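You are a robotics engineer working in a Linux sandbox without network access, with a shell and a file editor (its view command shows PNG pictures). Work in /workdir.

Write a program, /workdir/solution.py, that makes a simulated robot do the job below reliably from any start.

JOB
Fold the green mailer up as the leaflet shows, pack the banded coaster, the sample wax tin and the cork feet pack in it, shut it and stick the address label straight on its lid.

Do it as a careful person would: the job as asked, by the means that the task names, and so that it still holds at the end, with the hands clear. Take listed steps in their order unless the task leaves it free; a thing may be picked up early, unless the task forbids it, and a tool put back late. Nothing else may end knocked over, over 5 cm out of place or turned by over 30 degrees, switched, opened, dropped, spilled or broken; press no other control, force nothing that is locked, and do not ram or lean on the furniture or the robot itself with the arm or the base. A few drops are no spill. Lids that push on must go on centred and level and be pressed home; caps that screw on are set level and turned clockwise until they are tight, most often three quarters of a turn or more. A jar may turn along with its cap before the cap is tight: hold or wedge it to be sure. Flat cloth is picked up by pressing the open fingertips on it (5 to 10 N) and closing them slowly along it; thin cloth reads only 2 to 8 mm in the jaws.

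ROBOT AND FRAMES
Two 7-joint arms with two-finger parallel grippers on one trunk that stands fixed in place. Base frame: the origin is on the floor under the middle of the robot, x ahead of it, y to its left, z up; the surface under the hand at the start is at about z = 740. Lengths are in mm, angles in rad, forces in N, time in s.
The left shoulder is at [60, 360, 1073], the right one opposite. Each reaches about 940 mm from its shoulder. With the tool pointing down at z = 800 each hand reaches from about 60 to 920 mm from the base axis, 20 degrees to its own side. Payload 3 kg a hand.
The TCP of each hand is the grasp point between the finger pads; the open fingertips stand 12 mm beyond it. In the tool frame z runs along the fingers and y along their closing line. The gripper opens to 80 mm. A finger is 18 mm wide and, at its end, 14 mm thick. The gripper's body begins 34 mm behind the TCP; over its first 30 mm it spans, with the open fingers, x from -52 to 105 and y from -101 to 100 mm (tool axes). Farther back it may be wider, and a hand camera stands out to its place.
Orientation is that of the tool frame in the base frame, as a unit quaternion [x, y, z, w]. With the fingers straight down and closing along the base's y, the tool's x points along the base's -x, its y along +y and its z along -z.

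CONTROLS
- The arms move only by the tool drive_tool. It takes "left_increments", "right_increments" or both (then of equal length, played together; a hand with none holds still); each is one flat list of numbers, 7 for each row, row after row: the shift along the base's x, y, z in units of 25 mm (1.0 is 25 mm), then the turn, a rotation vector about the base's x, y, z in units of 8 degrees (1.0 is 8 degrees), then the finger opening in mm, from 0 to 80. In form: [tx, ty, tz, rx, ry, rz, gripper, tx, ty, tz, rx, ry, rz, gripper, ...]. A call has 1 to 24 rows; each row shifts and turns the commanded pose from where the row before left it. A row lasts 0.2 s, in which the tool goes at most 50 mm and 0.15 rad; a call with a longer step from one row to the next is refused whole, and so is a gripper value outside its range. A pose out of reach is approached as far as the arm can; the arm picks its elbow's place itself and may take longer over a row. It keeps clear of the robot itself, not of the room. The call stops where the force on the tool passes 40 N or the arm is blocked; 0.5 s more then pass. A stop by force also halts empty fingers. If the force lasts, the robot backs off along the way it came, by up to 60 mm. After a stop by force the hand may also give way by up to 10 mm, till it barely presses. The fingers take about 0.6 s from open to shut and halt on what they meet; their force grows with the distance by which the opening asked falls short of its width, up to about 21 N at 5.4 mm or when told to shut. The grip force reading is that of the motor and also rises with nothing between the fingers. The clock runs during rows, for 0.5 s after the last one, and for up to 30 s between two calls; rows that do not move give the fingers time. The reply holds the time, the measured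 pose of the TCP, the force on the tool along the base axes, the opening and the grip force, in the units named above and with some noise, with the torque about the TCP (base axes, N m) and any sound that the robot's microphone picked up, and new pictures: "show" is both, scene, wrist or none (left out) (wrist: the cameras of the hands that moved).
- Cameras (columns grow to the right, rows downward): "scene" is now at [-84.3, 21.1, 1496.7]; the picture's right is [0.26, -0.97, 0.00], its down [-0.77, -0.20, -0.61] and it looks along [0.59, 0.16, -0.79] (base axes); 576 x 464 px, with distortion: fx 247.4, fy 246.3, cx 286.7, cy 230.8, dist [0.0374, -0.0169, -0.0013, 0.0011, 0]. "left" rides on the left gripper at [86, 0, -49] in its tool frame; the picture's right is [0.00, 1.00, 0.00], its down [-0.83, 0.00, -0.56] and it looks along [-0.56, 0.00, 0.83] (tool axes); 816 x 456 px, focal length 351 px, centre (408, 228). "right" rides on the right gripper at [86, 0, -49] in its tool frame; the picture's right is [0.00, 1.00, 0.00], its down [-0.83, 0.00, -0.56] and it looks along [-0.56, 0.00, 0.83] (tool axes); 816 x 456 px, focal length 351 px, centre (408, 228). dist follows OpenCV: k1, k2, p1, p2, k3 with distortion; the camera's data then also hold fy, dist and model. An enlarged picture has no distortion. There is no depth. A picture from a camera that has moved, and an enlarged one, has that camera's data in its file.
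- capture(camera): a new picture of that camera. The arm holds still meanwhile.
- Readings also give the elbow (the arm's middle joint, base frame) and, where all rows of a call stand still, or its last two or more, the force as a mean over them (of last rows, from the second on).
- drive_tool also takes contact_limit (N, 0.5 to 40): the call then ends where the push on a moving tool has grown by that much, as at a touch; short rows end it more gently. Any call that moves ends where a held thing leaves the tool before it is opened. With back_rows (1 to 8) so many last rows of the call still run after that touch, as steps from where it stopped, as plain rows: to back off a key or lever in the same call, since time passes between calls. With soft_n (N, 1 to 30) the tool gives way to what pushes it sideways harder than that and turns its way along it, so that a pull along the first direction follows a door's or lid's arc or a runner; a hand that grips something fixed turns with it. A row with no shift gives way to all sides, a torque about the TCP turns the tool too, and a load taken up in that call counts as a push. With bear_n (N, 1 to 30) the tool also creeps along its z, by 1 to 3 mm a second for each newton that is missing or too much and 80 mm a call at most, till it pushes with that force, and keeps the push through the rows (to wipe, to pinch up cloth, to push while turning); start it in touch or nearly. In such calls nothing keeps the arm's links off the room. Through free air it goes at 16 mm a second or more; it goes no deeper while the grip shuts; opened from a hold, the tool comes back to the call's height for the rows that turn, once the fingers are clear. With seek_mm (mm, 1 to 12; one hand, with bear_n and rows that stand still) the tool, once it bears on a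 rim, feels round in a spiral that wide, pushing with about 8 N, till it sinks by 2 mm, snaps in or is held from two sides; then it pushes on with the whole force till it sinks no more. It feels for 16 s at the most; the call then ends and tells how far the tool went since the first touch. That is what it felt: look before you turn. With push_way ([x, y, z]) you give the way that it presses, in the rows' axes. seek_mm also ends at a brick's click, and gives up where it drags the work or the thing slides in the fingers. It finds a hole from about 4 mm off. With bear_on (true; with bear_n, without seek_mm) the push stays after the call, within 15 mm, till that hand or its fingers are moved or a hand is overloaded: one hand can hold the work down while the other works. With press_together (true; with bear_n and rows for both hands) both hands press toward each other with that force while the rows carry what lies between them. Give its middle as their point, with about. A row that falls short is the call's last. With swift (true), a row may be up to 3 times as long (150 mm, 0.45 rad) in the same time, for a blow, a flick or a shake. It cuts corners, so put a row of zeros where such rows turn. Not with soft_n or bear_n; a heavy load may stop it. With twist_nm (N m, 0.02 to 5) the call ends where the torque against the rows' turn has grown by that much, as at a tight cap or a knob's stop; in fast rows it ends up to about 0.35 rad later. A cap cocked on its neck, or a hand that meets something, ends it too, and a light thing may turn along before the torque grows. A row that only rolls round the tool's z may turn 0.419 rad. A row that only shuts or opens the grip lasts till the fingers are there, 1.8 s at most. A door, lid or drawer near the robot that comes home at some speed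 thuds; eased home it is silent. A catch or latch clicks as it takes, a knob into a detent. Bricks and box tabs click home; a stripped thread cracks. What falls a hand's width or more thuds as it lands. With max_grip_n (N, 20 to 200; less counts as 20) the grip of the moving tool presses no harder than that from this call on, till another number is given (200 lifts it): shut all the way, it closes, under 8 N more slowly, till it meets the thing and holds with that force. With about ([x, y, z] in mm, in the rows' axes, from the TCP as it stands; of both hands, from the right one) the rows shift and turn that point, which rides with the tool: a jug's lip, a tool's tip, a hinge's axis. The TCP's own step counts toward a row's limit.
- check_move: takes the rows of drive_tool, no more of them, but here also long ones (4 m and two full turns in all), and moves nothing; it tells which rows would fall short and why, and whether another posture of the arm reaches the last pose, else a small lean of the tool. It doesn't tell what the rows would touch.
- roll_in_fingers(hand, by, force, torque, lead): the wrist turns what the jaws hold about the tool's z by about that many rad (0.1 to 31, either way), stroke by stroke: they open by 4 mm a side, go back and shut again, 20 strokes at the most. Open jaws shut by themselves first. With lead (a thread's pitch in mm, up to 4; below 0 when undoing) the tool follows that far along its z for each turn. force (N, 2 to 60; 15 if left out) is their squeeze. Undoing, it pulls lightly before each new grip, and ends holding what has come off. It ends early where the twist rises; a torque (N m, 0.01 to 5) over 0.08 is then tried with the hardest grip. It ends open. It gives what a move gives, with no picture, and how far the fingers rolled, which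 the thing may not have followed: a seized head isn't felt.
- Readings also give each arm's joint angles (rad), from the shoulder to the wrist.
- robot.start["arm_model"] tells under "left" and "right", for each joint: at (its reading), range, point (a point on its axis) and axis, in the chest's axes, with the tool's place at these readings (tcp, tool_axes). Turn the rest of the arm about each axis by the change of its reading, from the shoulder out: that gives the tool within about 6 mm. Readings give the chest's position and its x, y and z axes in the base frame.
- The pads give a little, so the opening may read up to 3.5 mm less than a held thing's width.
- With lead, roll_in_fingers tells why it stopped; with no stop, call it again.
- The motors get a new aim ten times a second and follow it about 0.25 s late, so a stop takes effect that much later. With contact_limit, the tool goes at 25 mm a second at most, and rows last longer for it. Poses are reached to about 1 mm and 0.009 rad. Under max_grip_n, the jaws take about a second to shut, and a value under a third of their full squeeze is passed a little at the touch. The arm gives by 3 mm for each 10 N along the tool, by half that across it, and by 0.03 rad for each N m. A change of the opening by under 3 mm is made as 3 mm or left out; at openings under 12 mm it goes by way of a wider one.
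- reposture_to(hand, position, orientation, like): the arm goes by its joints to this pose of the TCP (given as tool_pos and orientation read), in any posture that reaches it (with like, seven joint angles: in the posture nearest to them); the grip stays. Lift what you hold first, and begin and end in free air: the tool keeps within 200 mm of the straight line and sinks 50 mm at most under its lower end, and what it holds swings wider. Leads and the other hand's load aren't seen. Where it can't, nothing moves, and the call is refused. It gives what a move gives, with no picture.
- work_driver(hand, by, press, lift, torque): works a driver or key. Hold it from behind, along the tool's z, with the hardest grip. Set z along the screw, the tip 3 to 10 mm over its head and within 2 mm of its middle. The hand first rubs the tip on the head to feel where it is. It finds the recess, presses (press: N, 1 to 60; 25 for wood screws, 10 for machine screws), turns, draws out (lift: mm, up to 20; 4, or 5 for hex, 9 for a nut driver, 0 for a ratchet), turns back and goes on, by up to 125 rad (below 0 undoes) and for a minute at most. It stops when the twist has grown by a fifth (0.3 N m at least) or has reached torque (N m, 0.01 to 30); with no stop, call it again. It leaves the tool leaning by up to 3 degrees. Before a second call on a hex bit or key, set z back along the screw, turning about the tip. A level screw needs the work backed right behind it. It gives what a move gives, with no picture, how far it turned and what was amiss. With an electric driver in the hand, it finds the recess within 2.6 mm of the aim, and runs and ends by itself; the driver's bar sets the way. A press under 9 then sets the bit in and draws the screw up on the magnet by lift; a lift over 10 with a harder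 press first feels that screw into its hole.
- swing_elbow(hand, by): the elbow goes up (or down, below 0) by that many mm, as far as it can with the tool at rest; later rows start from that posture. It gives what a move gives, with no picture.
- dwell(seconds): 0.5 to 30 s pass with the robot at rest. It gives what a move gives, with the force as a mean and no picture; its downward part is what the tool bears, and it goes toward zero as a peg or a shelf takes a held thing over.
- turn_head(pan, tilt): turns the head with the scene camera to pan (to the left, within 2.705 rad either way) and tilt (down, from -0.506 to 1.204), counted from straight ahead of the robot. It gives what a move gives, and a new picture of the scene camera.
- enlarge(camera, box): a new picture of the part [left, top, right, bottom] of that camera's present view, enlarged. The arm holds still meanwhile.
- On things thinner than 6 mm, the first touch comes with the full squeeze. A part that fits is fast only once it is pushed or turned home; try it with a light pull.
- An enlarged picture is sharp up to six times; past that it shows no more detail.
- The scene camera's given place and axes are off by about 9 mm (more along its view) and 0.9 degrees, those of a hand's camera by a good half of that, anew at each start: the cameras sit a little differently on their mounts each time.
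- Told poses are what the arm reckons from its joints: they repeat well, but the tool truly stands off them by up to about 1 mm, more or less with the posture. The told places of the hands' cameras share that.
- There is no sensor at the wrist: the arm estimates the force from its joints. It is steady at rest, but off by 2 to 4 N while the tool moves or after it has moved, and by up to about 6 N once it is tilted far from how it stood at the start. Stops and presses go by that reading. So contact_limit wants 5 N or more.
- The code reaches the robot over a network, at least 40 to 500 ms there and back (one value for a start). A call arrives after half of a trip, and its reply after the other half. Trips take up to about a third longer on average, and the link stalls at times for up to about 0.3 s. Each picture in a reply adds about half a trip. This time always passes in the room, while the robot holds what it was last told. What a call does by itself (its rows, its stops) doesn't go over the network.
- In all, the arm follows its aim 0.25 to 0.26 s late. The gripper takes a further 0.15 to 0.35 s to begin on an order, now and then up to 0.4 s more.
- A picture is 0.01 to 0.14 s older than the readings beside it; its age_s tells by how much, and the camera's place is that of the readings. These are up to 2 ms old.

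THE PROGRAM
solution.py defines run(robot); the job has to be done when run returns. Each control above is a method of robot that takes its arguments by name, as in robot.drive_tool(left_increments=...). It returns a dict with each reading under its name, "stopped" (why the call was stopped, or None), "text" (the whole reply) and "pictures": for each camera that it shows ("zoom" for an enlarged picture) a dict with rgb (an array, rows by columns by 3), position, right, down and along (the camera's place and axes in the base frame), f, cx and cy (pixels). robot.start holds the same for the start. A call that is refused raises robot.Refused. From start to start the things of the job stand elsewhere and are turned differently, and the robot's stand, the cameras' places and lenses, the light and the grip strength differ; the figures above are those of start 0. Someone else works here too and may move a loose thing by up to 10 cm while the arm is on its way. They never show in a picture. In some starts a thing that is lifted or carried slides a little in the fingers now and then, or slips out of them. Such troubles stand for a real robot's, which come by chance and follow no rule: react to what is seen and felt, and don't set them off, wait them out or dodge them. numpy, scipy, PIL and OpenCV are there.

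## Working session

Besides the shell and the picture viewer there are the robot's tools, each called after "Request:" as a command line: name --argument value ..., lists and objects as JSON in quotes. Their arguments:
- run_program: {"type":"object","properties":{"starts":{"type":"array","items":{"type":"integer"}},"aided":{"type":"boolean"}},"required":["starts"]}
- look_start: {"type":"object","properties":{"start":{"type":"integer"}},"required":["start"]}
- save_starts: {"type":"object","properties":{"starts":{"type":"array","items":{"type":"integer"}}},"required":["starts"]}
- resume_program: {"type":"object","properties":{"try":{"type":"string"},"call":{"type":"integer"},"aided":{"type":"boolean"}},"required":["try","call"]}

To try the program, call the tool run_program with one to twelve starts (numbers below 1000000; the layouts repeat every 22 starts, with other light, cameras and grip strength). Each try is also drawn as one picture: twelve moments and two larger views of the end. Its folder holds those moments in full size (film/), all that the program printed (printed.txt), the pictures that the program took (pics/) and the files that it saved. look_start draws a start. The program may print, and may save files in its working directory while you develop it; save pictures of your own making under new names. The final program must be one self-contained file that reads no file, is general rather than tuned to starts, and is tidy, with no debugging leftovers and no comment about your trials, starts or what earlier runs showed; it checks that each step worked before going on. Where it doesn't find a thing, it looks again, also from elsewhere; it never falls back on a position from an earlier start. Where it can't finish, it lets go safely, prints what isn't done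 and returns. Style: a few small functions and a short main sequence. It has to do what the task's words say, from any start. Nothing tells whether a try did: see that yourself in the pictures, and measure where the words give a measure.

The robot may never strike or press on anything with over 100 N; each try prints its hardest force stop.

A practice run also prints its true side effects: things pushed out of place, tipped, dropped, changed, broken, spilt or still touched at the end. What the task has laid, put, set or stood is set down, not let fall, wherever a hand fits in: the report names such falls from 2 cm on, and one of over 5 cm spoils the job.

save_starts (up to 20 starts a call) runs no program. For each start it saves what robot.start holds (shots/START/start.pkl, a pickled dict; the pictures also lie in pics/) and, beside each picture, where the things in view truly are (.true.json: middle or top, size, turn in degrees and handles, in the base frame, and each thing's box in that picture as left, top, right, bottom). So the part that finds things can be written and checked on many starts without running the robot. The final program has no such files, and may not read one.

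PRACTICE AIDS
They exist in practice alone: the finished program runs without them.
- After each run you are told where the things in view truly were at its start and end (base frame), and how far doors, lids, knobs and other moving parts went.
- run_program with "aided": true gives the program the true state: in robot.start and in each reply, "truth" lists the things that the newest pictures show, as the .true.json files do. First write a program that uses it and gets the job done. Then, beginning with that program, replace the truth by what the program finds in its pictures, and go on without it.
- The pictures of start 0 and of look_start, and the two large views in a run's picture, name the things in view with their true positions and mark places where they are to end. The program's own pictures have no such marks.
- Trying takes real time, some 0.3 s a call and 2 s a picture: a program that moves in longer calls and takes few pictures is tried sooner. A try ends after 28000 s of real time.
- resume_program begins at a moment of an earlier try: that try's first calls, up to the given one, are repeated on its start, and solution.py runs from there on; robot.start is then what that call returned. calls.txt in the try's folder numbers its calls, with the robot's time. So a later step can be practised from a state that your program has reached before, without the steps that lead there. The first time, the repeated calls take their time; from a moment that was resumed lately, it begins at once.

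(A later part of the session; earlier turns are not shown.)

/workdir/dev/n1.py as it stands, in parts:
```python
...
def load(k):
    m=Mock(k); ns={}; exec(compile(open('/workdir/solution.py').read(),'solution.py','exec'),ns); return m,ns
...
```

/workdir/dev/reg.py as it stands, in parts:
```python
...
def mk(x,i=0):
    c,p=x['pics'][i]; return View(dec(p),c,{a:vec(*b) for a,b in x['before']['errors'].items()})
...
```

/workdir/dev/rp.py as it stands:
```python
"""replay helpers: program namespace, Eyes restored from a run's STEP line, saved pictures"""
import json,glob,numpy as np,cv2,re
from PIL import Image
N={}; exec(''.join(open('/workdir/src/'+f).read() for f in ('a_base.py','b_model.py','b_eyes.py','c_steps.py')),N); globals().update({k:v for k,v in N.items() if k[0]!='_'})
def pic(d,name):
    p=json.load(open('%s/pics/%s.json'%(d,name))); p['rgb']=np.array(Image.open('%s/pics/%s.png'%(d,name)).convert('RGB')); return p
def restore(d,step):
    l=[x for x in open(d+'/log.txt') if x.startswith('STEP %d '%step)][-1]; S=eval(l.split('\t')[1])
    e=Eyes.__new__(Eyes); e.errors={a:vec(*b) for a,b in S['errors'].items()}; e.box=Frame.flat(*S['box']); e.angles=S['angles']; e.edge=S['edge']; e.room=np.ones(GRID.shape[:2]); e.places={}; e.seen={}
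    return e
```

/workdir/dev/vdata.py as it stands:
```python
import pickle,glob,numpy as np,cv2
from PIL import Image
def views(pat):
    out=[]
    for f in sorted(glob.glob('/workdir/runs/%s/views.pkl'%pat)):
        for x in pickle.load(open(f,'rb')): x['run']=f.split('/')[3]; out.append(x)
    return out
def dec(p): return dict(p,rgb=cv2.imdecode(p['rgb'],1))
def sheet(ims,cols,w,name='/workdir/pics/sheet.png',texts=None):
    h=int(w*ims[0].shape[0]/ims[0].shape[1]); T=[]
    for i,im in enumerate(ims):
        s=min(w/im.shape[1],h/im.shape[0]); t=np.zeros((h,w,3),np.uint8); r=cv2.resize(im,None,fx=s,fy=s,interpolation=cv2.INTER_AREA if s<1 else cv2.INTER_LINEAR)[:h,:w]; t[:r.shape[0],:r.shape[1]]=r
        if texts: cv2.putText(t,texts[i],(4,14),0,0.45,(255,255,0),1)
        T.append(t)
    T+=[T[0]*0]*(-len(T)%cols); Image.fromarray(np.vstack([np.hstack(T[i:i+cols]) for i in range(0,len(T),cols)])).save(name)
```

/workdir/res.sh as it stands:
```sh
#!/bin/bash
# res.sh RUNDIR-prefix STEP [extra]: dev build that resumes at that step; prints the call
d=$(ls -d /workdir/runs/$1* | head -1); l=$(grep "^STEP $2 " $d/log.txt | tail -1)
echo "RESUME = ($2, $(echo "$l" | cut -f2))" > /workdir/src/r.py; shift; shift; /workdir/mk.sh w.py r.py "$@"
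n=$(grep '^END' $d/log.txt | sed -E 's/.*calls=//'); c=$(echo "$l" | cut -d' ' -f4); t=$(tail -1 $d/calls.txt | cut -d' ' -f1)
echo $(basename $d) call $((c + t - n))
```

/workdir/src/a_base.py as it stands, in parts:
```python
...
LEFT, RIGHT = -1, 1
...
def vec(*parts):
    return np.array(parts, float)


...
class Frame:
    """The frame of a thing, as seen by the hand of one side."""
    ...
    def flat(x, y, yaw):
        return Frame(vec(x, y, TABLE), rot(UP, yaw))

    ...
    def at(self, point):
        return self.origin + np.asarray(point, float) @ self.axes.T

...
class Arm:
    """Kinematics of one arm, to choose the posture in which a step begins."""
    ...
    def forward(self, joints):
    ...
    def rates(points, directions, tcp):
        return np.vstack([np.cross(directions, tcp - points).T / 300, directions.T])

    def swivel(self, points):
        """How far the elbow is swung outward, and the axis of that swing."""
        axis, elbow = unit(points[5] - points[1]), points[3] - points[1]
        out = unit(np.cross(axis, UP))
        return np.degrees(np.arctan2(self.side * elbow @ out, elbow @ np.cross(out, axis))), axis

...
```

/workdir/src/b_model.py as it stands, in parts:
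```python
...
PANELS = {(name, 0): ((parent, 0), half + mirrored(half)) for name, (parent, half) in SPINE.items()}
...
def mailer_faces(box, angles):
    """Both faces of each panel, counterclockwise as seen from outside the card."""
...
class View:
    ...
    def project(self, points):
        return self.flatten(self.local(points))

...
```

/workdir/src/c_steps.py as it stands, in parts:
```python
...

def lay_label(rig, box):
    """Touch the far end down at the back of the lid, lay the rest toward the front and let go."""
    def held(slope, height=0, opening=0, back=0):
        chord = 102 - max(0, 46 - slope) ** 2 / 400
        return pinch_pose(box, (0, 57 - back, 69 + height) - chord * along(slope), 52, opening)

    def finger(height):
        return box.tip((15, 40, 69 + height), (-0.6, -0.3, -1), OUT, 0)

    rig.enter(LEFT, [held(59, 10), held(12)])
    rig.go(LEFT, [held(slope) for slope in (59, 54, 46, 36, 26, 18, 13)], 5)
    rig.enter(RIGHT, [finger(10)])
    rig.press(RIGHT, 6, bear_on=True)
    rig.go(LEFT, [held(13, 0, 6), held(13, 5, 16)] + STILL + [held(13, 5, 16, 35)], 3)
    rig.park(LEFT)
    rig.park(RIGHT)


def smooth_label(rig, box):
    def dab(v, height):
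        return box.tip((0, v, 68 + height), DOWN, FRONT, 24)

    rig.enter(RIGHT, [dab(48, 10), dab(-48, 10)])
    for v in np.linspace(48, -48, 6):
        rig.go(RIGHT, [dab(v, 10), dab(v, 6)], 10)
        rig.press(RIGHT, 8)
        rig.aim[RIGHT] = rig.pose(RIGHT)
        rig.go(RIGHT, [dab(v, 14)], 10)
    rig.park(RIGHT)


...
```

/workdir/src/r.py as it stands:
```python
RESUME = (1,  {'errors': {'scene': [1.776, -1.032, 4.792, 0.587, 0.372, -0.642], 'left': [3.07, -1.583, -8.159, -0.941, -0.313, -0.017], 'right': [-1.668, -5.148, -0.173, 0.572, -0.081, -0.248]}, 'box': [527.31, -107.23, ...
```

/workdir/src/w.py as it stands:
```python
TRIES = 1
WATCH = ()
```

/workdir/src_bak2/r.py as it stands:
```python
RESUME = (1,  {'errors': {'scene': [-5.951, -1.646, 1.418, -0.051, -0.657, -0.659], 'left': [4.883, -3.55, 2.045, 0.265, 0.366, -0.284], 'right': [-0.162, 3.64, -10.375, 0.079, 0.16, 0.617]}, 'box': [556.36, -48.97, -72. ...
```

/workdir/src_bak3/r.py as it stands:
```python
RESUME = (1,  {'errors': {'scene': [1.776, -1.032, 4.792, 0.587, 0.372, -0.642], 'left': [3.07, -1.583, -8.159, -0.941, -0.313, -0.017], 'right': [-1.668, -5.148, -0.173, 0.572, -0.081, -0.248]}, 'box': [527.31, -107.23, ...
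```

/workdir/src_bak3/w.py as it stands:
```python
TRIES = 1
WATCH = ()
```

```bash
cd /workdir; for s in 111 118 119; do echo $s; grep -E 'shut_lid:1[6-9]|smooth_label|lay_label:1[0-4]' runs/133_start$s/log.txt | cut -f1 | sed -E 's/label\///; s/shut\///; s/smooth_label/sm/; s/lay_label/lay/; s/ +/ /g' | awk '{printf "%s | ", $0} END {print ""}' | sed -E 's/L \[[^]]*\] (15\.[0-9]|35\.[0-9]|36\.0|16\.0) //g'; done; cd dev; python3 - <<'E'
from vdata import *
ims=[];tx=[]
for x in views('133_start112'):
    if x['call'] in (403,423):
        for c,p in x['pics']: 
            im=dec(p)['rgb']; h,w=im.shape[:2]; ims.append(im[h//4:h*4//5,w//4:w*3//4]); tx.append('%d %s'%(x['call'],c))
im=np.array(Image.open('/workdir/runs/133_start112/film/11_1011s.png').convert('RGB')); print(im.shape); ims.append(im[180:270,250:380]); tx.append('end')
sheet(ims,3,500,texts=tx)
E
```

```text
111
~434 shut_lid:16 R [0 0 4] 59.8  | ~435 shut_lid:17 R [-2 2 4] 59.8  | ~436 shut_lid:18 R [ 2 -2 13] 59.5  | ~437 shut_lid:19 R [0 1 3] 59.8  | ~451 lay:10 L [-1 2 1] 0.5 R [1 2 3] 59.8  | ~452 lay:11 L [1 1 1] 0.5 R [-2 0 3] 59.8  | ~453 lay:11 L [-1 1 2] 0.5 R [-2 0 3] 0.0  | ~454 lay:12 L [-1 1 1] 0.5 R [-2 0 6] 0.0  | ~455 lay:13 R [-1 0 6] 0.0  | ~456 lay:14 R [-2 1 6] 0.0  | ~457 lay:14 R [-2 0 6] 0.0  | ~461 sm:4 R [-1 2 3] 0.0  | ~462 sm:4 R [0 0 3] 24.0  | ~463 sm:6 R [-2 1 4] 24.0  | ~464 sm:7 R [ 1 0 10] 23.8  | ~465 sm:9 R [0 1 3] 24.0  | ~466 sm:6 R [0 1 2] 24.0  | ~467 sm:7 R [ 3 -1 9] 23.8  | ~468 sm:9 R [0 0 2] 24.0  | ~469 sm:6 R [-2 1 2] 24.0  | ~470 sm:7 R [1 0 8] 24.2  | ~471 sm:9 R [-1 2 2] 24.0  | ~472 sm:6 R [1 1 2] 24.0  | ~473 sm:7 R [ 2 -1 7] 24.2  | ~474 sm:9 R [-1 0 2] 24.0  | ~475 sm:6 R [0 1 3] 24.0  | ~476 sm:7 R [ 1 -2 8] 24.0  | ~477 sm:9 R [0 1 1] 24.0  | ~478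 sm:6 R [0 1 3] 24.0  | ~479 sm:7 R [1 0 7] 24.0  | ~480 sm:9 R [-1 1 6] 24.0  | ~481 sm:10 R [0 2 2] 24.0  | ~482 sm:10 R [1 1 1] 24.0  | 
118
~394 shut_lid:16 R [1 0 2] 60.0  | ~395 shut_lid:17 R [1 2 3] 60.2  | ~396 shut_lid:18 R [ 4 -2 10] 59.8  | ~397 shut_lid:19 R [-1 -1 0] 60.0  | ~411 lay:10 L [-1 0 0] 0.5 R [0 0 1] 60.0  | ~412 lay:11 L [-1 1 0] 0.5 R [0 0 1] 60.0  | ~413 lay:11 L [0 0 1] 0.5 R [0 1 3] 0.0  | ~414 lay:12 L [-1 1 0] 0.5 R [ 0 -1 6] 0.0  | ~415 lay:13 R [ 0 -1 6] 0.0  | ~416 lay:14 R [ 0 -1 6] 0.0  | ~417 lay:14 R [-1 -1 5] 0.0  | ~421 sm:4 R [ 1 -1 0] 0.0  | ~422 sm:4 R [0 0 2] 24.0  | ~423 sm:6 R [0 1 2] 24.0  | ~424 sm:7 R [ 2 -2 9] 24.2  | ~425 sm:9 R [ 1 0 -1] 24.0  | ~426 sm:6 R [2 1 2] 24.0  | ~427 sm:7 R [ 4 -1 9] 24.2  | ~428 sm:9 R [ 0 -1 0] 24.0  | ~429 sm:6 R [1 1 1] 24.0  | ~430 sm:7 R [2 0 9] 24.0  | ~431 sm:9 R [ 0 1 -1] 24.0  | ~432 sm:6 R [0 1 1] 24.0  | ~433 sm:7 R [1 0 7] 23.8  | ~434 sm:9 R [0 0 0] 24.0  | ~435 sm:6 R [0 1 0] 24.0  | ~436 sm:7 R [2 0 7] 23.8  | ~437 sm:9 R [-2 1 0] 24.0  | ~438 sm:6 R [1 1 2] 24.0  | ~439 sm:7 R [1 3 7] 24.0  | ~440 sm:9 R [ 1 0 -1] 24.0  | ~441 sm:10 R [ 0 0 -1] 24.0  | ~442 sm:10 R [-1 0 0] 24.0  | 
119
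~427 shut_lid:16 L [0 1 0] 36.2 R [1 0 2] 60.0  | ~428 shut_lid:17 L [-1 1 0] 36.2 R [1 0 2] 60.0  | ~429 shut_lid:18 L [-1 1 0] 36.2 R [ 4 -1 12] 59.8  | ~430 shut_lid:19 L [0 0 0] 36.2 R [ 0 0 -1] 60.0  | ~444 lay:10 L [-1 1 4] 0.2 R [-1 1 0] 60.0  | ~445 lay:11 L [-1 1 4] 0.2 R [ 0 2 -1] 60.0  | ~446 lay:11 L [0 1 3] 0.2 R [-1 1 -1] 0.0  | ~447 lay:12 L [-1 1 2] 0.2 R [ 1 -1 6] 0.0  | ~448 lay:13 R [ 0 -1 6] 0.0  | ~449 lay:14 R [ 1 -2 6] 0.0  | ~450 lay:14 R [ 1 -2 6] 0.0  | ~454 sm:4 R [ 0 0 -2] 0.0  | ~455 sm:4 R [ 1 -1 0] 24.0  | ~456 sm:6 R [ 0 0 -2] 24.0  | ~457 sm:7 R [ 1 -1 7] 23.8  | ~458 sm:9 R [ 0 0 -1] 24.0  | ~459 sm:6 R [-1 1 -2] 24.0  | ~460 sm:7 R [ 2 -1 8] 24.2  | ~461 sm:9 R [ 0 1 -2] 24.0  | ~462 sm:6 R [-1 0 -1] 24.0  | ~463 sm:7 R [ 2 -2 8] 24.2  | ~464 sm:9 R [ 0 0 -1] 24.0  | ~465 sm:6 R [-1 1 -1] 24.0  | ~466 sm:7 R [ 3 -2 9] 24.0  | ~467 sm:9 R [ 0 -1 -1] 24.0  | ~468 sm:6 R [ 1 0 -1] 24.0  | ~469 sm:7 R [ 2 -2 8] 24.0  | ~470 sm:9 R [ 1 1 -2] 24.0  | ~471 sm:6 R [-1 2 0] 24.0  | ~472 sm:7 R [ 4 -2 10] 24.0  | ~473 sm:9 R [-1 1 -1] 24.0  | ~474 sm:10 R [ 0 0 -2] 24.0  | ~475 sm:10 R [ 1 1 -1] 24.0  | 
(400, 640, 3)
```

View /workdir/pics/sheet.png

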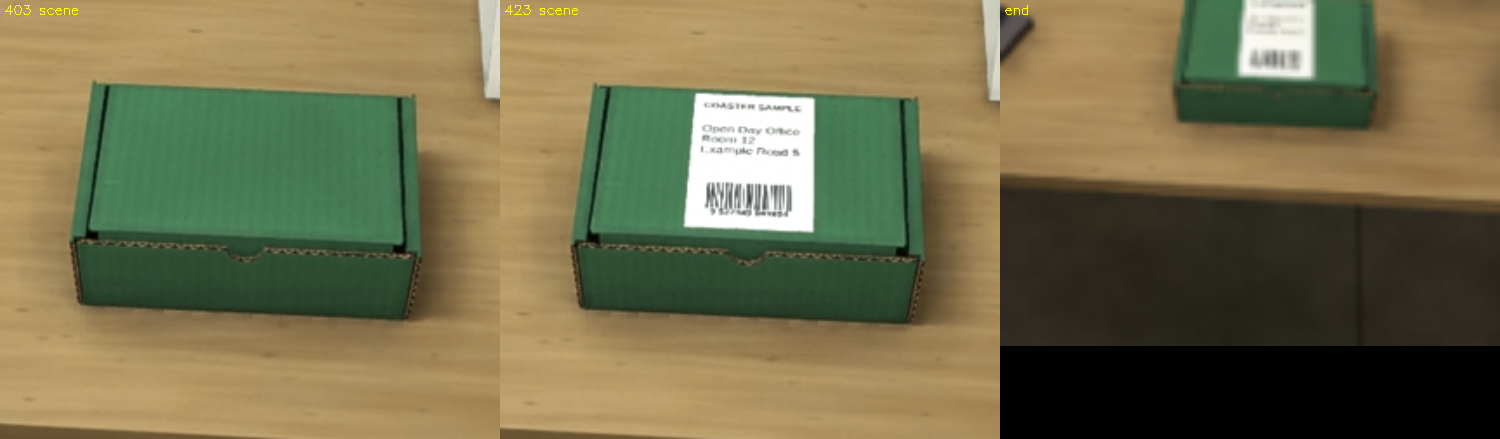

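```bash
cd /workdir/dev; python3 - <<'E'
from vdata import *
ims=[];tx=[]
for x in views('133_start112'):
    if x['call'] in (329,342,366,389):
        for c,p in x['pics']: 
            im=dec(p)['rgb']; h,w=im.shape[:2]; ims.append(im[h//4:h*4//5,w//4:w*3//4] if c=='scene' else im); tx.append('%d %s'%(x['call'],c))
    if x['call']>=279:
        print(x['call'],{k[:6]:(v['centre'],v.get('yaw'),v.get('tilt')) for k,v in x['things'].items() if k in('green mailer','banded coaster','cork feet pack','sample wax tin')})
sheet(ims,3,560,texts=tx)
E
```

```text
279 {'green ': ([479.0, 44.0, 741.0], -90.0, 0), 'banded': ([479.0, 6.0, 749.0], -89.0, 0), 'sample': ([662.0, 256.0, 748.0], -100.0, 0), 'cork f': ([572.0, 501.0, 748.0], 42.0, 0)}
281 {'green ': ([479.0, 44.0, 741.0], -90.0, 0), 'banded': ([479.0, 6.0, 749.0], -89.0, 0), 'sample': ([662.0, 256.0, 748.0], -100.0, 0), 'cork f': ([572.0, 501.0, 748.0], 42.0, 0)}
284 {'green ': ([479.0, 44.0, 741.0], -90.0, 0), 'banded': ([479.0, 6.0, 749.0], -89.0, 0), 'sample': ([662.0, 256.0, 748.0], -100.0, 0), 'cork f': ([572.0, 501.0, 748.0], 42.0, 0)}
287 {'green ': ([479.0, 44.0, 741.0], -90.0, 0), 'banded': ([479.0, 6.0, 749.0], -89.0, 0), 'sample': ([662.0, 256.0, 748.0], -100.0, 0), 'cork f': ([572.0, 501.0, 748.0], 42.0, 0)}
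296 {'green ': ([479.0, 44.0, 741.0], -90.0, 0), 'banded': ([479.0, 6.0, 749.0], -89.0, 0), 'sample': ([489.0, 20.0, 901.0], -33.0, 9), 'cork f': ([572.0, 501.0, 748.0], 42.0, 0)}
303 {'green ': ([479.0, 44.0, 741.0], -90.0, 0), 'banded': ([479.0, 6.0, 749.0], -89.0, 0), 'sample': ([491.0, 20.0, 763.0], -35.0, 0), 'cork f': ([572.0, 501.0, 748.0], 42.0, 0)}
305 {'green ': ([479.0, 44.0, 741.0], -90.0, 0), 'banded': ([479.0, 6.0, 749.0], -89.0, 0), 'sample': ([491.0, 20.0, 763.0], -35.0, 0), 'cork f': ([572.0, 501.0, 748.0], 42.0, 0)}
308 {'green ': ([479.0, 44.0, 741.0], -90.0, 0), 'banded': ([479.0, 6.0, 749.0], -89.0, 0), 'sample': ([491.0, 20.0, 763.0], -35.0, 0), 'cork f': ([572.0, 501.0, 748.0], 42.0, 0)}
311 {'green ': ([479.0, 44.0, 741.0], -90.0, 0), 'banded': ([479.0, 6.0, 749.0], -89.0, 0), 'sample': ([491.0, 20.0, 763.0], -35.0, 0), 'cork f': ([572.0, 501.0, 748.0], 42.0, 0)}
320 {'green ': ([479.0, 44.0, 741.0], -90.0, 0), 'banded': ([479.0, 6.0, 749.0], -89.0, 0), 'sample': ([491.0, 20.0, 763.0], -35.0, 0), 'cork f': ([479.0, 100.0, 891.0], 0.0, 12)}
327 {'green ': ([479.0, 46.0, 741.0], -90.0, 0), 'banded': ([479.0, 7.0, 749.0], -89.0, 0), 'sample': ([491.0, 21.0, 763.0], -35.0, 0), 'cork f': ([479.0, 103.0, 751.0], 0.0, 0)}
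329 {'green ': ([479.0, 46.0, 741.0], -90.0, 0), 'banded': ([479.0, 7.0, 749.0], -89.0, 0), 'sample': ([491.0, 21.0, 763.0], -35.0, 0), 'cork f': ([479.0, 103.0, 751.0], 0.0, 0)}
335 {'green ': ([479.0, 46.0, 741.0], -90.0, 0), 'banded': ([479.0, 7.0, 749.0], -89.0, 0), 'sample': ([491.0, 21.0, 763.0], -35.0, 0), 'cork f': ([479.0, 103.0, 751.0], 0.0, 0)}
339 {'green ': ([479.0, 46.0, 741.0], -90.0, 0), 'banded': ([479.0, 7.0, 749.0], -89.0, 0), 'sample': ([491.0, 21.0, 763.0], -35.0, 0), 'cork f': ([479.0, 103.0, 751.0], 0.0, 0)}
342 {'green ': ([443.0, 56.0, 742.0], -90.0, 0), 'banded': ([443.0, 17.0, 749.0], -89.0, 0), 'sample': ([455.0, 31.0, 763.0], -35.0, 0), 'cork f': ([443.0, 113.0, 751.0], 0.0, 0)}
359 {'green ': ([443.0, 55.0, 741.0], -90.0, 0), 'banded': ([442.0, 16.0, 749.0], -89.0, 0), 'sample': ([455.0, 30.0, 763.0], -35.0, 0), 'cork f': ([443.0, 112.0, 751.0], 0.0, 0)}
362 {'green ': ([443.0, 55.0, 741.0], -90.0, 0), 'banded': ([442.0, 16.0, 749.0], -89.0, 0), 'sample': ([455.0, 30.0, 763.0], -35.0, 0), 'cork f': ([443.0, 112.0, 751.0], 0.0, 0)}
366 {'green ': ([443.0, 55.0, 742.0], -90.0, 0), 'banded': ([442.0, 16.0, 749.0], -89.0, 0), 'sample': ([455.0, 30.0, 763.0], -35.0, 0), 'cork f': ([443.0, 112.0, 751.0], 0.0, 0)}
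389 {'green ': ([498.0, 15.0, 741.0], -90.0, 0), 'banded': ([498.0, -24.0, 749.0], -89.0, 0), 'sample': ([510.0, -10.0, 763.0], -35.0, 0), 'cork f': ([498.0, 72.0, 751.0], 0.0, 0)}
403 {'green ': ([501.0, 16.0, 741.0], -90.0, 0), 'banded': ([500.0, -26.0, 749.0], -88.0, 0), 'sample': ([512.0, -13.0, 763.0], -34.0, 0), 'cork f': ([500.0, 74.0, 751.0], 1.0, 0)}
404 {'green ': ([501.0, 16.0, 741.0], -90.0, 0), 'banded': ([500.0, -26.0, 749.0], -88.0, 0), 'sample': ([512.0, -13.0, 763.0], -34.0, 0), 'cork f': ([500.0, 74.0, 751.0], 1.0, 0)}
423 {'green ': ([501.0, 16.0, 741.0], -90.0, 0), 'banded': ([500.0, -25.0, 749.0], -88.0, 0), 'sample': ([513.0, -12.0, 763.0], -34.0, 0), 'cork f': ([500.0, 75.0, 751.0], 1.0, 0)}
```

View /workdir/pics/sheet.png

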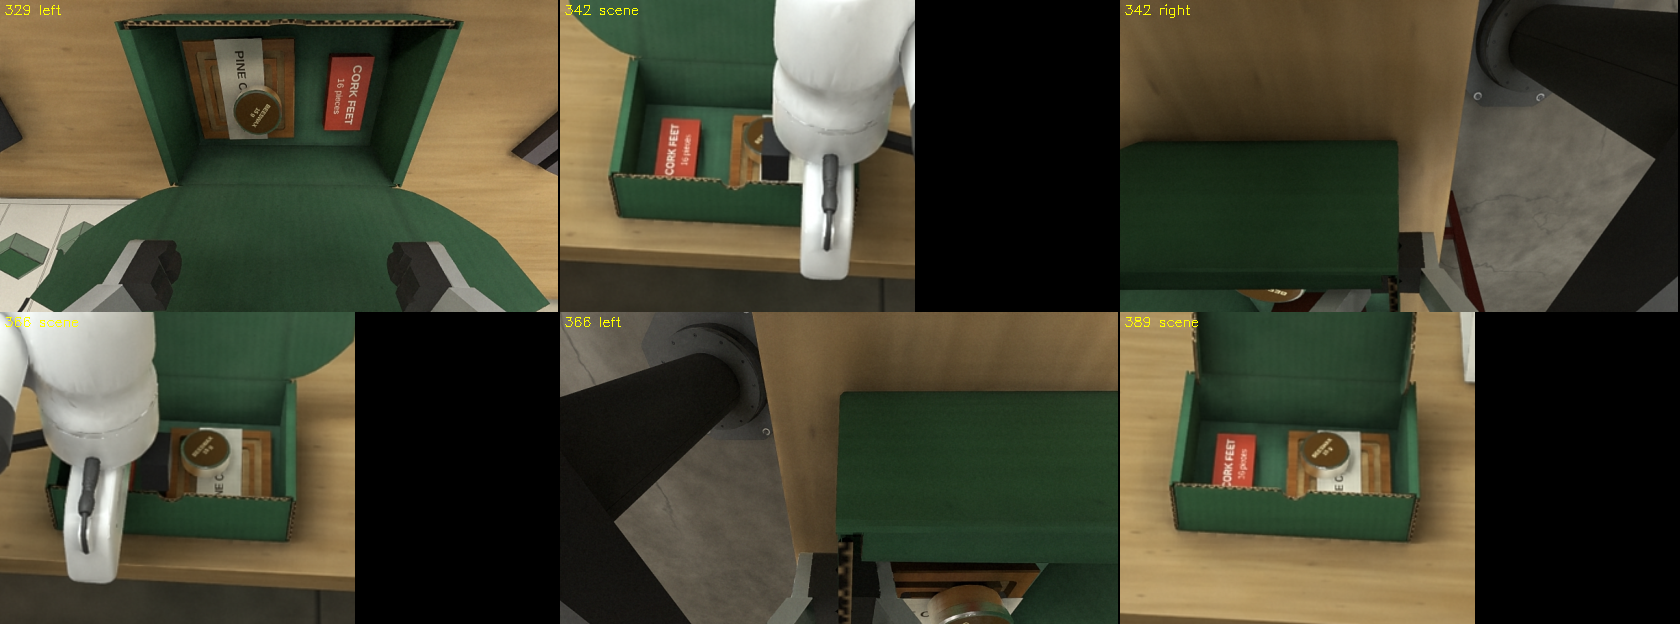

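```bash
cd /workdir; grep -E '^[~#](37|38|44|45|46|56|70|71|72) ' runs/133_start117/log.txt | cut -c1-260; for s in 111 112 118 119; do grep -E 'lift_front:(2|11|12)' runs/133_start$s/log.txt | tail -4 | cut -c1-200; done; ls runs/133_start117 runs/*_start51; cat runs/133_start117/calls.txt | sed -n 66,76p
```

```text
~37 raise_walls:3  L [2 3 1] 80.0 R [0 1 0] 80.0 	 [2.133, -0.543, -1.66, 1.986, -0.024, 1.038, 1.698] [-2.438, 1.349, 2.283, 2.499, -0.853, 1.775, -0.07]
~38 raise_walls:3  L [1 2 1] 0.0 R [ 1  0 -1] 80.0 	 [2.581, -0.913, -2.26, 2.073, -0.291, 0.522, 1.625] [-2.438, 1.349, 2.283, 2.499, -0.855, 1.775, -0.07]
~44 raise_walls/lift_front:2  L [1 2 0] 0.0 R [0 0 0] 70.0 	 [2.581, -0.909, -2.262, 2.077, -0.291, 0.52, 1.627] [-0.569, 1.159, 1.201, 2.309, -1.539, 1.011, -0.365]
~45 raise_walls/lift_front:2  L [2 1 0] 0.0 R [0 0 0] 70.0 	 [2.62, -0.965, -2.314, 2.049, -0.316, 0.483, 1.618] [-0.569, 1.159, 1.201, 2.309, -1.541, 1.011, -0.363]
~46 raise_walls/lift_front:2  L [-5 -5 27] 0.0 R [0 0 0] 70.0 	 [2.625, -0.97, -2.32, 2.046, -0.319, 0.48, 1.616] [-0.569, 1.159, 1.201, 2.309, -1.539, 1.011, -0.363]
~56 raise_walls/lift_front:4  L [-2  3 26] 0.0 R [0 0 0] 70.0 	 [2.627, -0.972, -2.321, 2.04, -0.321, 0.476, 1.616] [-0.663, 1.077, 1.395, 2.337, -1.358, 1.091, -0.44]
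~70 raise_walls/lift_front:10  L [-1  3 26] 0.0 R [1 0 2] 15.6 	 [2.627, -0.972, -2.321, 2.04, -0.321, 0.475, 1.616] [-0.604, 1.096, 1.159, 2.433, -2.194, 0.89, 0.091]
~71 raise_walls/lift_front:11  L [-1  2 27] 0.0 R [-2  9  1] 4.4 	 [2.627, -0.972, -2.321, 2.04, -0.321, 0.475, 1.616] [-0.6, 1.098, 1.155, 2.428, -2.218, 0.892, 0.105]
#72 NOTE raise_walls/lift_front:12 ['stopped in row 3 (left hand): the force on the tool passed its limit at 40 N (the readings are from after the stop); the commanded pose is now the measured one']
#72 raise_walls/lift_front:12 | BW=5 FW=52 | [489, 57, 747] -64.0 5 L [3 1 2] 0.0 R [0 0 1] 2.8 	 [2.627, -0.972, -2.318, 2.04, -0.318, 0.483, 1.616] [-0.602, 1.096, 1.157, 2.431, -2.227, 0.895, 0.113]
~45 raise_walls/lift_front:2  L [-5 -7 27] 0.0 R [-2 -1  2] 70.1 	 [2.618, -1.094, -2.175, 1.986, -0.585, 0.853, 1.365] [-0.258, 1.143, 1.206, 2.309, -1.52, 1.054, 0.56]
~103 raise_walls/lift_front:11  L [-2  2 27] 0.0 R [1 2 5] 2.9 	 [2.62, -1.096, -2.176, 1.979, -0.59, 0.846, 1.363] [-0.017, 0.878, 1.11, 2.354, -1.731, 1.182, 0.89]
~104 raise_walls/lift_front:12  L [-2  5  7] 0.0 R [1 0 6] 2.9 	 [2.616, -1.093, -2.175, 1.986, -0.588, 0.848, 1.365] [-0.017, 0.878, 1.114, 2.354, -1.728, 1.182, 0.89]
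~105 raise_walls/lift_front:12  L [-2  0  0] 0.0 R [1 1 6] 2.9 	 [2.557, -1.021, -2.089, 2.026, -0.538, 0.909, 1.375] [-0.016, 0.878, 1.112, 2.354, -1.726, 1.182, 0.887]
~47 raise_walls/lift_front:2  L [ -3 -10  27] 0.0 R [ 0  0 -1] 70.1 	 [-0.332, 1.175, 0.904, 1.632, -0.487, 0.993, 1.288] [-0.394, 1.159, 1.199, 2.255, -1.515, 1.056, 0.351]
~74 raise_walls/lift_front:11  L [ 0 -1 28] 0.0 R [-3 10 -1] 4.3 	 [-0.328, 1.175, 0.902, 1.625, -0.487, 0.984, 1.283] [-0.23, 0.944, 1.124, 2.33, -1.861, 1.155, 0.726]
~75 raise_walls/lift_front:12  L [-1 -1  9] 0.0 R [-2  7  0] 3.0 	 [-0.33, 1.171, 0.902, 1.634, -0.482, 0.988, 1.286] [-0.229, 0.944, 1.127, 2.332, -1.855, 1.157, 0.726]
~76 raise_walls/lift_front:12  L [-2  1  0] 0.0 R [-1  1  0] 2.7 	 [-0.363, 1.084, 0.946, 1.677, -0.435, 1.03, 1.297] [-0.232, 0.946, 1.129, 2.337, -1.852, 1.15, 0.723]
~47 raise_walls/lift_front:2  L [-7 -8 28] 0.0 R [0 1 1] 70.0 	 [-0.342, 1.189, 0.897, 1.674, -0.482, 0.744, 1.635] [-0.73, 1.145, 1.208, 2.377, -1.569, 1.007, -0.26]
~73 raise_walls/lift_front:11  L [-3 -1 28] 0.0 R [-1 11  1] 3.2 	 [-0.337, 1.189, 0.895, 1.665, -0.482, 0.74, 1.632] [-0.731, 1.056, 1.164, 2.491, -2.227, 0.934, 0.22]
~74 raise_walls/lift_front:12  L [2 1 9] 0.0 R [0 6 1] 2.8 	 [-0.339, 1.185, 0.895, 1.674, -0.476, 0.74, 1.632] [-0.733, 1.054, 1.166, 2.496, -2.218, 0.934, 0.218]
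~75 raise_walls/lift_front:12  L [ 0  1 -2] 0.0 R [1 1 0] 2.5 	 [-0.375, 1.101, 0.942, 1.714, -0.428, 0.789, 1.642] [-0.737, 1.052, 1.166, 2.499, -2.21, 0.93, 0.211]
~47 raise_walls/lift_front:2  L [-6 -7 29] 0.0 R [1 1 0] 70.0 	 [-0.534, 1.042, 0.929, 2.119, -0.565, 0.578, 1.648] [-0.534, 1.103, 1.223, 2.517, -1.609, 1.007, 0.182]
~79 raise_walls/lift_front:11  L [-2  2 27] 0.0 R [0 6 2] 2.8 	 [-0.531, 1.042, 0.925, 2.112, -0.565, 0.572, 1.644] [-0.419, 0.92, 1.204, 2.62, -2.086, 1.093, 0.644]
~80 raise_walls/lift_front:12  L [ 0  2 10] 0.0 R [3 2 7] 2.8 	 [-0.532, 1.04, 0.927, 2.115, -0.56, 0.574, 1.644] [-0.419, 0.92, 1.206, 2.621, -2.08, 1.093, 0.644]
~81 raise_walls/lift_front:12  L [ 1 -1 -1] 0.0 R [1 1 5] 2.8 	 [-0.597, 0.956, 1.019, 2.162, -0.494, 0.634, 1.646] [-0.421, 0.92, 1.208, 2.623, -2.079, 1.091, 0.644]
runs/130_start51:
calls.txt
film
film.png
log.txt
pics
printed.txt
solution.py
views.pkl
z01.png
z02.png

runs/133_start117:
calls.txt
film
film.png
log.txt
pics
printed.txt
solution.py
views.pkl
z01.png
z02.png
66 102.4 s drive_tool
67 104.0 s drive_tool
68 105.5 s drive_tool
69 108.3 s drive_tool
70 110.2 s drive_tool
71 111.5 s drive_tool
72 112.6 s drive_tool
73 112.7 s capture
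74 113.0 s enlarge
75 113.4 s capture
76 113.6 s enlarge
```

```bash
cd /workdir/dev; cat > /tmp/t5.py <<'E'
import sys,pickle; sys.path.insert(0,'/workdir/dev')
from rp import *
np.set_printoptions(precision=2,suppress=True,linewidth=200)
st=pickle.load(open('/workdir/shots/0/start.pkl','rb')); a=Arm(st,LEFT)
for q in ([2.627, -0.972, -2.321, 2.04, -0.321, 0.475, 1.616],[2.62, -1.096, -2.176, 1.979, -0.59, 0.846, 1.363],[-0.328, 1.175, 0.902, 1.625, -0.487, 0.984, 1.283],[-0.337, 1.189, 0.895, 1.665, -0.482, 0.74, 1.632],[-0.531, 1.042, 0.925, 2.112, -0.565, 0.572, 1.644]):
    P,D,t,T=a.forward(vec(*q)); print(np.linalg.svd(a.rates(P,D,t),compute_uv=False),a.swivel(P)[0].round(),t,T[:,2],P[3],P[5])
E
python3 /tmp/t5.py; grep -E 'lift_front:(2|11|12)' ../runs/130_start51/log.txt | tail -4 | cut -c1-250; grep -c . ../runs/*/log.txt >/dev/null; grep -l 'passed its limit' ../runs/1[0-3]*/log.txt | tr '\n' ' '
```

```text
[3.36 2.83 1.45 0.83 0.59 0.46] 39.0 [587.75 111.81 757.55] [-0.15 -0.47 -0.87] [ 344.5   451.75 1204.59] [536.35 241.1  934.33]
[3.18 2.67 1.48 0.92 0.72 0.45] 49.0 [523.12  71.31 757.67] [-0.4  -0.3  -0.87] [ 356.06  452.1  1175.66] [541.59 193.42 945.7 ]
[3.36 2.89 1.47 0.98 0.77 0.38] 48.0 [603.02  42.28 757.66] [-0.39 -0.3  -0.87] [ 375.53  399.15 1147.59] [615.11 159.26 949.43]
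[3.48 2.97 1.5  0.92 0.69 0.4 ] 48.0 [628.17  21.83 757.63] [-0.24 -0.44 -0.87] [ 376.16  402.72 1142.81] [602.85 159.73 933.56]
[3.23 2.68 1.48 0.84 0.64 0.45] 46.0 [514.12  59.68 756.7 ] [-0.28 -0.41 -0.87] [ 350.23  454.18 1189.51] [503.16 199.86 932.31]
~44 raise_walls/lift_front:2  L [-5 -8 28] 0.0 R [ 0 -2  2] 69.9 	 [-0.508, 0.965, 0.817, 2.046, -0.311, 0.478, 1.613] [-0.572, 1.161, 1.201, 2.313, -1.548, 1.012, -0.365]
~66 raise_walls/lift_front:11  L [-3 -2 28] 0.0 R [-3  9  1] 5.5 	 [-0.504, 0.965, 0.813, 2.04, -0.309, 0.473, 1.611] [-0.604, 1.103, 1.161, 2.429, -2.208, 0.901, 0.096]
#67 NOTE raise_walls/lift_front:12 ['stopped in row 1 (left hand): the force on the tool passed its limit at 40 N (the readings are from after the stop); the commanded pose is now the measured one']
#67 raise_walls/lift_front:12 | BW=6 FW=52 | [487, 57, 748] -64.0 6 L [3 0 0] 0.0 R [-1  1  2] 2.9 	 [-0.504, 0.963, 0.815, 2.04, -0.304, 0.476, 1.607] [-0.604, 1.101, 1.162, 2.435, -2.22, 0.904, 0.106]
../runs/102_start1/log.txt ../runs/105_start1/log.txt ../runs/108_start1/log.txt ../runs/110_start2/log.txt ../runs/111_start2/log.txt ../runs/113_start2/log.txt ../runs/114_start2/log.txt ../runs/118_start2/log.txt ../runs/119_start0/log.txt ../runs/122_start6/log.txt ../runs/124_start0/log.txt ../runs/125_start10/log.txt ../runs/126_start10/log.txt ../runs/127_start22/log.txt ../runs/127_start27/log.txt ../runs/129_start22/log.txt ../runs/130_start51/log.txt ../runs/131_start67/log.txt ../runs/131_start74/log.txt ../runs/133_start117/log.txt 
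```

```bash
cd /workdir; cat > src/t.py <<'E'
WATCH = ('shut_lid',); ZOOM = ('shut_lid',)
STEPS = STEPS[:12]
_shut_lid = shut_lid
def shut_lid(rig, box):
    _shut_lid(rig, box)
    for k, v in DEV.things.items():
        if v['t'] >= DEV.n - 3: print('T', k, {a: b for a, b in v.items() if a in ('centre', 'now', 'yaw', 'tilt')})
E
./res.sh 133_start112 11 t.py
```

```text
133_start112 call 390
```

Request:
resume_program --try "133_start112" --call 390 --aided true

```text
start 112: the program ran to its end; ended at 921 s after 30 calls; force stops 0; side effects: none; picture: runs/134_start112/film.png
truly, at the start (base frame, mm): green mailer middle [491.0, 54.0, 741.0], turned -98.0 degrees; banded coaster middle [525.0, 348.0, 791.0], turned -90.0 degrees; green mailer inside top [495.0, 53.0, 743.0], turned -98.0 degrees; sample wax tin middle [662.0, 256.0, 748.0], turned -100.0 degrees; cork feet pack middle [572.0, 501.0, 748.0], turned 42.0 degrees; address label middle [445.0, -299.0, 815.0], turned -97.0 degrees; green mailer right outer wall middle [471.0, -82.0, 741.0], turned to 0.0 degrees (shut 90.0, open 0.0); green mailer right wall top middle [466.0, -118.0, 741.0], turned to 0.0 degrees (shut 90.0, open 0.0); green mailer right back ear middle [568.0, -87.0, 741.0], turned to 0.0 degrees (shut 90.0, open 0.0); green mailer right inner wall middle [461.0, -154.0, 741.0], turned to 0.0 degrees (shut 90.0, open 0.0); green mailer right front ear middle [377.0, -60.0, 741.0], turned to -0.0 degrees (shut 90.0, open 0.0); coaster stand middle [525.0, 348.0, 748.0], turned -113.0 degrees; green mailer back wall middle [587.0, 40.0, 741.0], turned to -0.0 degrees (shut 90.0, open 0.0); green mailer front wall middle [394.0, 67.0, 741.0],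 turned to 0.0 degrees (shut 90.0, open 0.0); green mailer left inner wall middle [520.0, 262.0, 741.0], turned to 0.0 degrees (shut 90.0, open 0.0); green mailer right lid wing middle [667.0, -89.0, 741.0], turned to 0.0 degrees (shut 90.0, open 0.0)
truly, at the end (base frame, mm): green mailer middle [495.0, 17.0, 741.0], turned -90.0 degrees; banded coaster middle [494.0, -20.0, 749.0], turned -90.0 degrees; sample wax tin middle [506.0, -13.0, 763.0], turned -33.0 degrees; cork feet pack middle [495.0, 76.0, 751.0], turned 1.0 degrees; address label middle [445.0, -299.0, 815.0], turned -97.0 degrees; rod pad middle [397.0, 750.0, 759.0], turned -90.0 degrees
truly, parts that move: green mailer right outer wall turns from 90 (shut) to 0 (open) degrees: 0 at the start, -1.4 to 90.4 on the way, 89.6 at the end; green mailer right wall top turns from 90 (shut) to 0 (open) degrees: 0 at the start, 0 to 92.7 on the way, 89.7 at the end; green mailer right back ear turns from 90 (shut) to 0 (open) degrees: 0 at the start, 0 to 155.7 on the way, 89.6 at the end; green mailer right inner wall turns from 90 (shut) to 0 (open) degrees: 0 at the start, 0 to 116.6 on the way, 89.7 at the end; green mailer right front ear turns from 90 (shut) to 0 (open) degrees: -0 at the start, -0 to 148.7 on the way, 89.6 at the end; green mailer back wall turns from 90 (shut) to 0 (open) degrees: -0 at the start, -0 to 136.2 on the way, 90.9 at the end; green mailer front wall turns from 90 (shut) to 0 (open) degrees: 0 at the start, -24.7 to 117.1 on the way, 89.3 at the end; green mailer left inner wall turns from 90 (shut) to 0 (open) degrees: 0 at the start, 0 to 101.1 on the way, 89.3 at the end
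```

```bash
cd /workdir; cut -f1 runs/134_start112/log.txt | cut -c1-200; for s in 133_start111 133_start118 133_start119 130_start44 130_start45 130_start48 130_start49 130_start54; do grep -hE 'second_wall locate' runs/$s/log.txt | tail -1 | cut -c1-170; done; grep -hE 'first_wall locate|second_wall locate|lock_wall.*NOTE|NOTE.*lock' runs/133_start112/log.txt | cut -c1-200
```

```text
STEP 11 call 2 t=874 shut 
~3 shut/shut_lid:1  L [0 0 0] 35.7 R [-1  0  0] 50.2 
#4 shut/shut_lid:1 | BW=89 LBE=90 LLW=93 LWT=90 RBE=90 RIW=90 RLW=93 RWT=90 TF=55 | [498, 17, 741] -90.0 0 L [0 0 0] 35.7 R [-2  0  1] 60.3 
#7 shut/shut_lid:1 | BW=89 LBE=90 LLW=93 LWT=90 RBE=90 RIW=90 RLW=93 RWT=90 TF=94 | [498, 17, 743] -90.0 1 L [-1  0 -1] 35.7 R [-3 -2  3] 60.5 
#10 shut/shut_lid:1 | BW=91 FW=90 LLW=93 LWT=90 L=61 RFE=90 RIW=90 RLW=93 RWT=90 TF=121 | [501, 17, 741] -90.0 0 L [-1  1 -2] 35.7 R [ 0  1 -1] 36.3 
#13 shut/shut_lid:1 | FW=90 LFE=90 LLW=93 LWT=90 L=67 RFE=90 RIW=90 RLW=93 RWT=90 TF=120 | [502, 17, 741] -90.0 0 L [-1  1 -2] 35.7 R [ 0 -1  0] 36.2 
#16 shut/shut_lid:1 | FW=90 LFE=90 LLW=93 LWT=90 L=70 RFE=90 RIW=90 RLW=93 RWT=90 TF=103 | [496, 17, 741] -90.0 0 L [-1  1 -2] 35.7 R [0 0 2] 60.2 
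#19 shut/shut_lid:1 | FW=89 LFE=90 LLW=93 LWT=90 L=87 RFE=90 RIW=90 RLW=93 RWT=90 TF=93 | [495, 17, 741] -90.0 0 L [-1  1 -2] 35.7 R [1 0 3] 60.0 
#22 shut/shut_lid:1 | FW=89 LFE=90 LLW=93 LWT=90 L=91 RFE=90 RIW=90 RLW=93 RWT=90 TF=88 | [495, 17, 741] -90.0 0 L [-1  1 -2] 35.7 R [-2 -3 11] 59.7 
#25 shut/shut_lid:1 | FW=89 LFE=90 LLW=93 LWT=90 L=91 RFE=90 RIW=90 RLW=93 RWT=90 TF=88 | [495, 17, 741] -90.0 0 L [-1  1 -2] 35.7 R [-2  0 -1] 60.0 
T green mailer {'centre': [495.0, 17.0, 741.0], 'yaw': -90.0, 'tilt': 0}
T banded coaster {'centre': [494.0, -20.0, 749.0], 'yaw': -90.0, 'tilt': 0}
T inside {'yaw': -90.0}
T sample wax tin {'centre': [506.0, -13.0, 763.0], 'yaw': -33.0, 'tilt': 0}
T cork feet pack {'centre': [495.0, 76.0, 751.0], 'yaw': 1.0, 'tilt': 0}
T address label {'centre': [445.0, -299.0, 815.0], 'yaw': -97.0, 'tilt': 0}
T tuck flap {'centre': [434.0, 16.0, 774.0], 'now': 88.4}
T lid {'centre': [496.0, 17.0, 806.0], 'now': 91.2}
T right lid wing {'centre': [496.0, -74.0, 781.0], 'now': 93.2}
T left lid wing {'centre': [495.0, 107.0, 781.0], 'now': 93.3}
T right wall top {'centre': [496.0, -83.0, 809.0], 'now': 89.7}
T left wall top {'centre': [495.0, 117.0, 809.0], 'now': 90.0}
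T right inner wall {'centre': [496.0, -80.0, 776.0], 'now': 89.7}
T front wall {'centre': [431.0, 16.0, 775.0], 'now': 89.3}
T right front ear {'centre': [460.0, -84.0, 774.0], 'now': 89.6}
T left front ear {'centre': [459.0, 117.0, 774.0], 'now': 89.6}
~28 shut:2  L [ 0  0 -1] 35.7 R [0 0 0] 60.0 
~29 shut:2  L [ 0  0 -1] 35.7 R [-1  0  0] 60.0 
@29 shut locate at [494.84, 16.44, -89.58] err [ 0.6 -0.2  0.4] mis 0 FW=87 BW=90 L=91 TF=89 LLW=96 RLW=92  
END t=920 calls=30
@280 second_wall locate at [459.53, 30.06, -89.86] err [-0.1  0.5  0.1] mis 0 FW=88 BW=89  
@250 second_wall locate at [500.81, -27.99, -90.05] err [ 1.   0.8 -0. ] mis 0 FW=88 BW=89  
@288 second_wall locate at [481.48, 29.94, -90.31] err [ 0.1 -0.5 -0.3] mis 0 FW=88 BW=89  
@241 second_wall locate at [478.35, 120.4, -90.25] err [ 0.6  0.4 -0.3] mis 8 FW=87 BW=89 
@255 second_wall locate at [451.16, 30.83, -89.6] err [0.2 0.2 0.4] mis 0 FW=88 BW=89 
@242 second_wall locate at [439.25, -1.11, -90.39] err [ 0.1  0.3 -0.4] mis 0 FW=88 BW=89 
@247 second_wall locate at [463.01, -49.22, -89.36] err [-0.8  0.  -0.4] mis 0 FW=88 BW=89 
@243 second_wall locate at [487.59, -28.91, -90.3] err [-1.1  0.6 -0.3] mis 0 FW=87 BW=89 
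@183 first_wall locate at [473.99, 43.19, -91.16] err [ 0.7 -0.9 -0. ] mis 2 FW87 BW=86 LFE87 LOW8 ROW=39  
@192 first_wall locate at [474.77, 42.99, -91.28] err [ 0.7 -1.4  0.1] mis 256 FW86 BW=86 LFE87 LOW8 ROW86 RWT5(-0) RIW5(0)  
#206 NOTE first_wall/lock_wall:8 ['heard: click, click']
@212 first_wall locate at [479.36, 41.34, -91.91] err [ 0.7 -0.6  0.1] mis 0 FW=87 BW=87 LOW=7  
@219 second_wall locate at [478.87, 41.98, -92.3] err [ 0.1 -1.  -0.3] mis 0 FW87 BW88 LFE86 LOW=7  
@233 second_wall locate at [477.85, 43.0, -92.53] err [ 0.1 -1.3 -0. ] mis 4 FW87 BW=87 LWT6(0) LIW6(0)  
#243 NOTE second_wall/lock_wall:7 ['heard: click, click']
@251 second_wall locate at [478.87, 43.64, -89.96] err [ 0.4 -0.1  0. ] mis 0 FW=88 BW=89  
```

```bash
cd /workdir/dev; cat > /tmp/t6.py <<'E'
import sys; sys.path.insert(0,'/workdir/dev')
from reg import *
ims=[];tx=[]
for run,call in (('133_start112',403),('133_start118',399)):
  x=[x for x in views(run) if x['call']==call][0]; v=mk(x); t=x['things']['green mailer']; box=Frame.flat(*t['centre'][:2],t['yaw'])
  nxt=[y for y in views(run) if y['call']>call][0]; box=Frame.flat(*nxt['before']['box'])
  im=dec(x['pics'][0][1])['rgb']; c=v.project(box.at((0,-50,60))).astype(int); K=5
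  crop=cv2.resize(im[c[1]-60:c[1]+40,c[0]-140:c[0]+140],None,fx=K,fy=K,interpolation=cv2.INTER_CUBIC)
  for L,col in ((91.3,(255,0,0)),(87,(255,255,0)),(85,(0,0,255))):
    A=dict(nxt['before']['angles']); A['lid',0]=L; F=mailer_faces(box,A); f=F[2*list(PANELS).index(('lid',0))+1]
    for p in v.project(f): cv2.circle(crop,tuple(np.int32((p-c+(140,60)+0.5)*K)),3,col,-1)
  ims.append(crop); tx.append(run)
sheet(ims,1,1400,texts=tx)
E
python3 /tmp/t6.py
```

```text
(no output)
```

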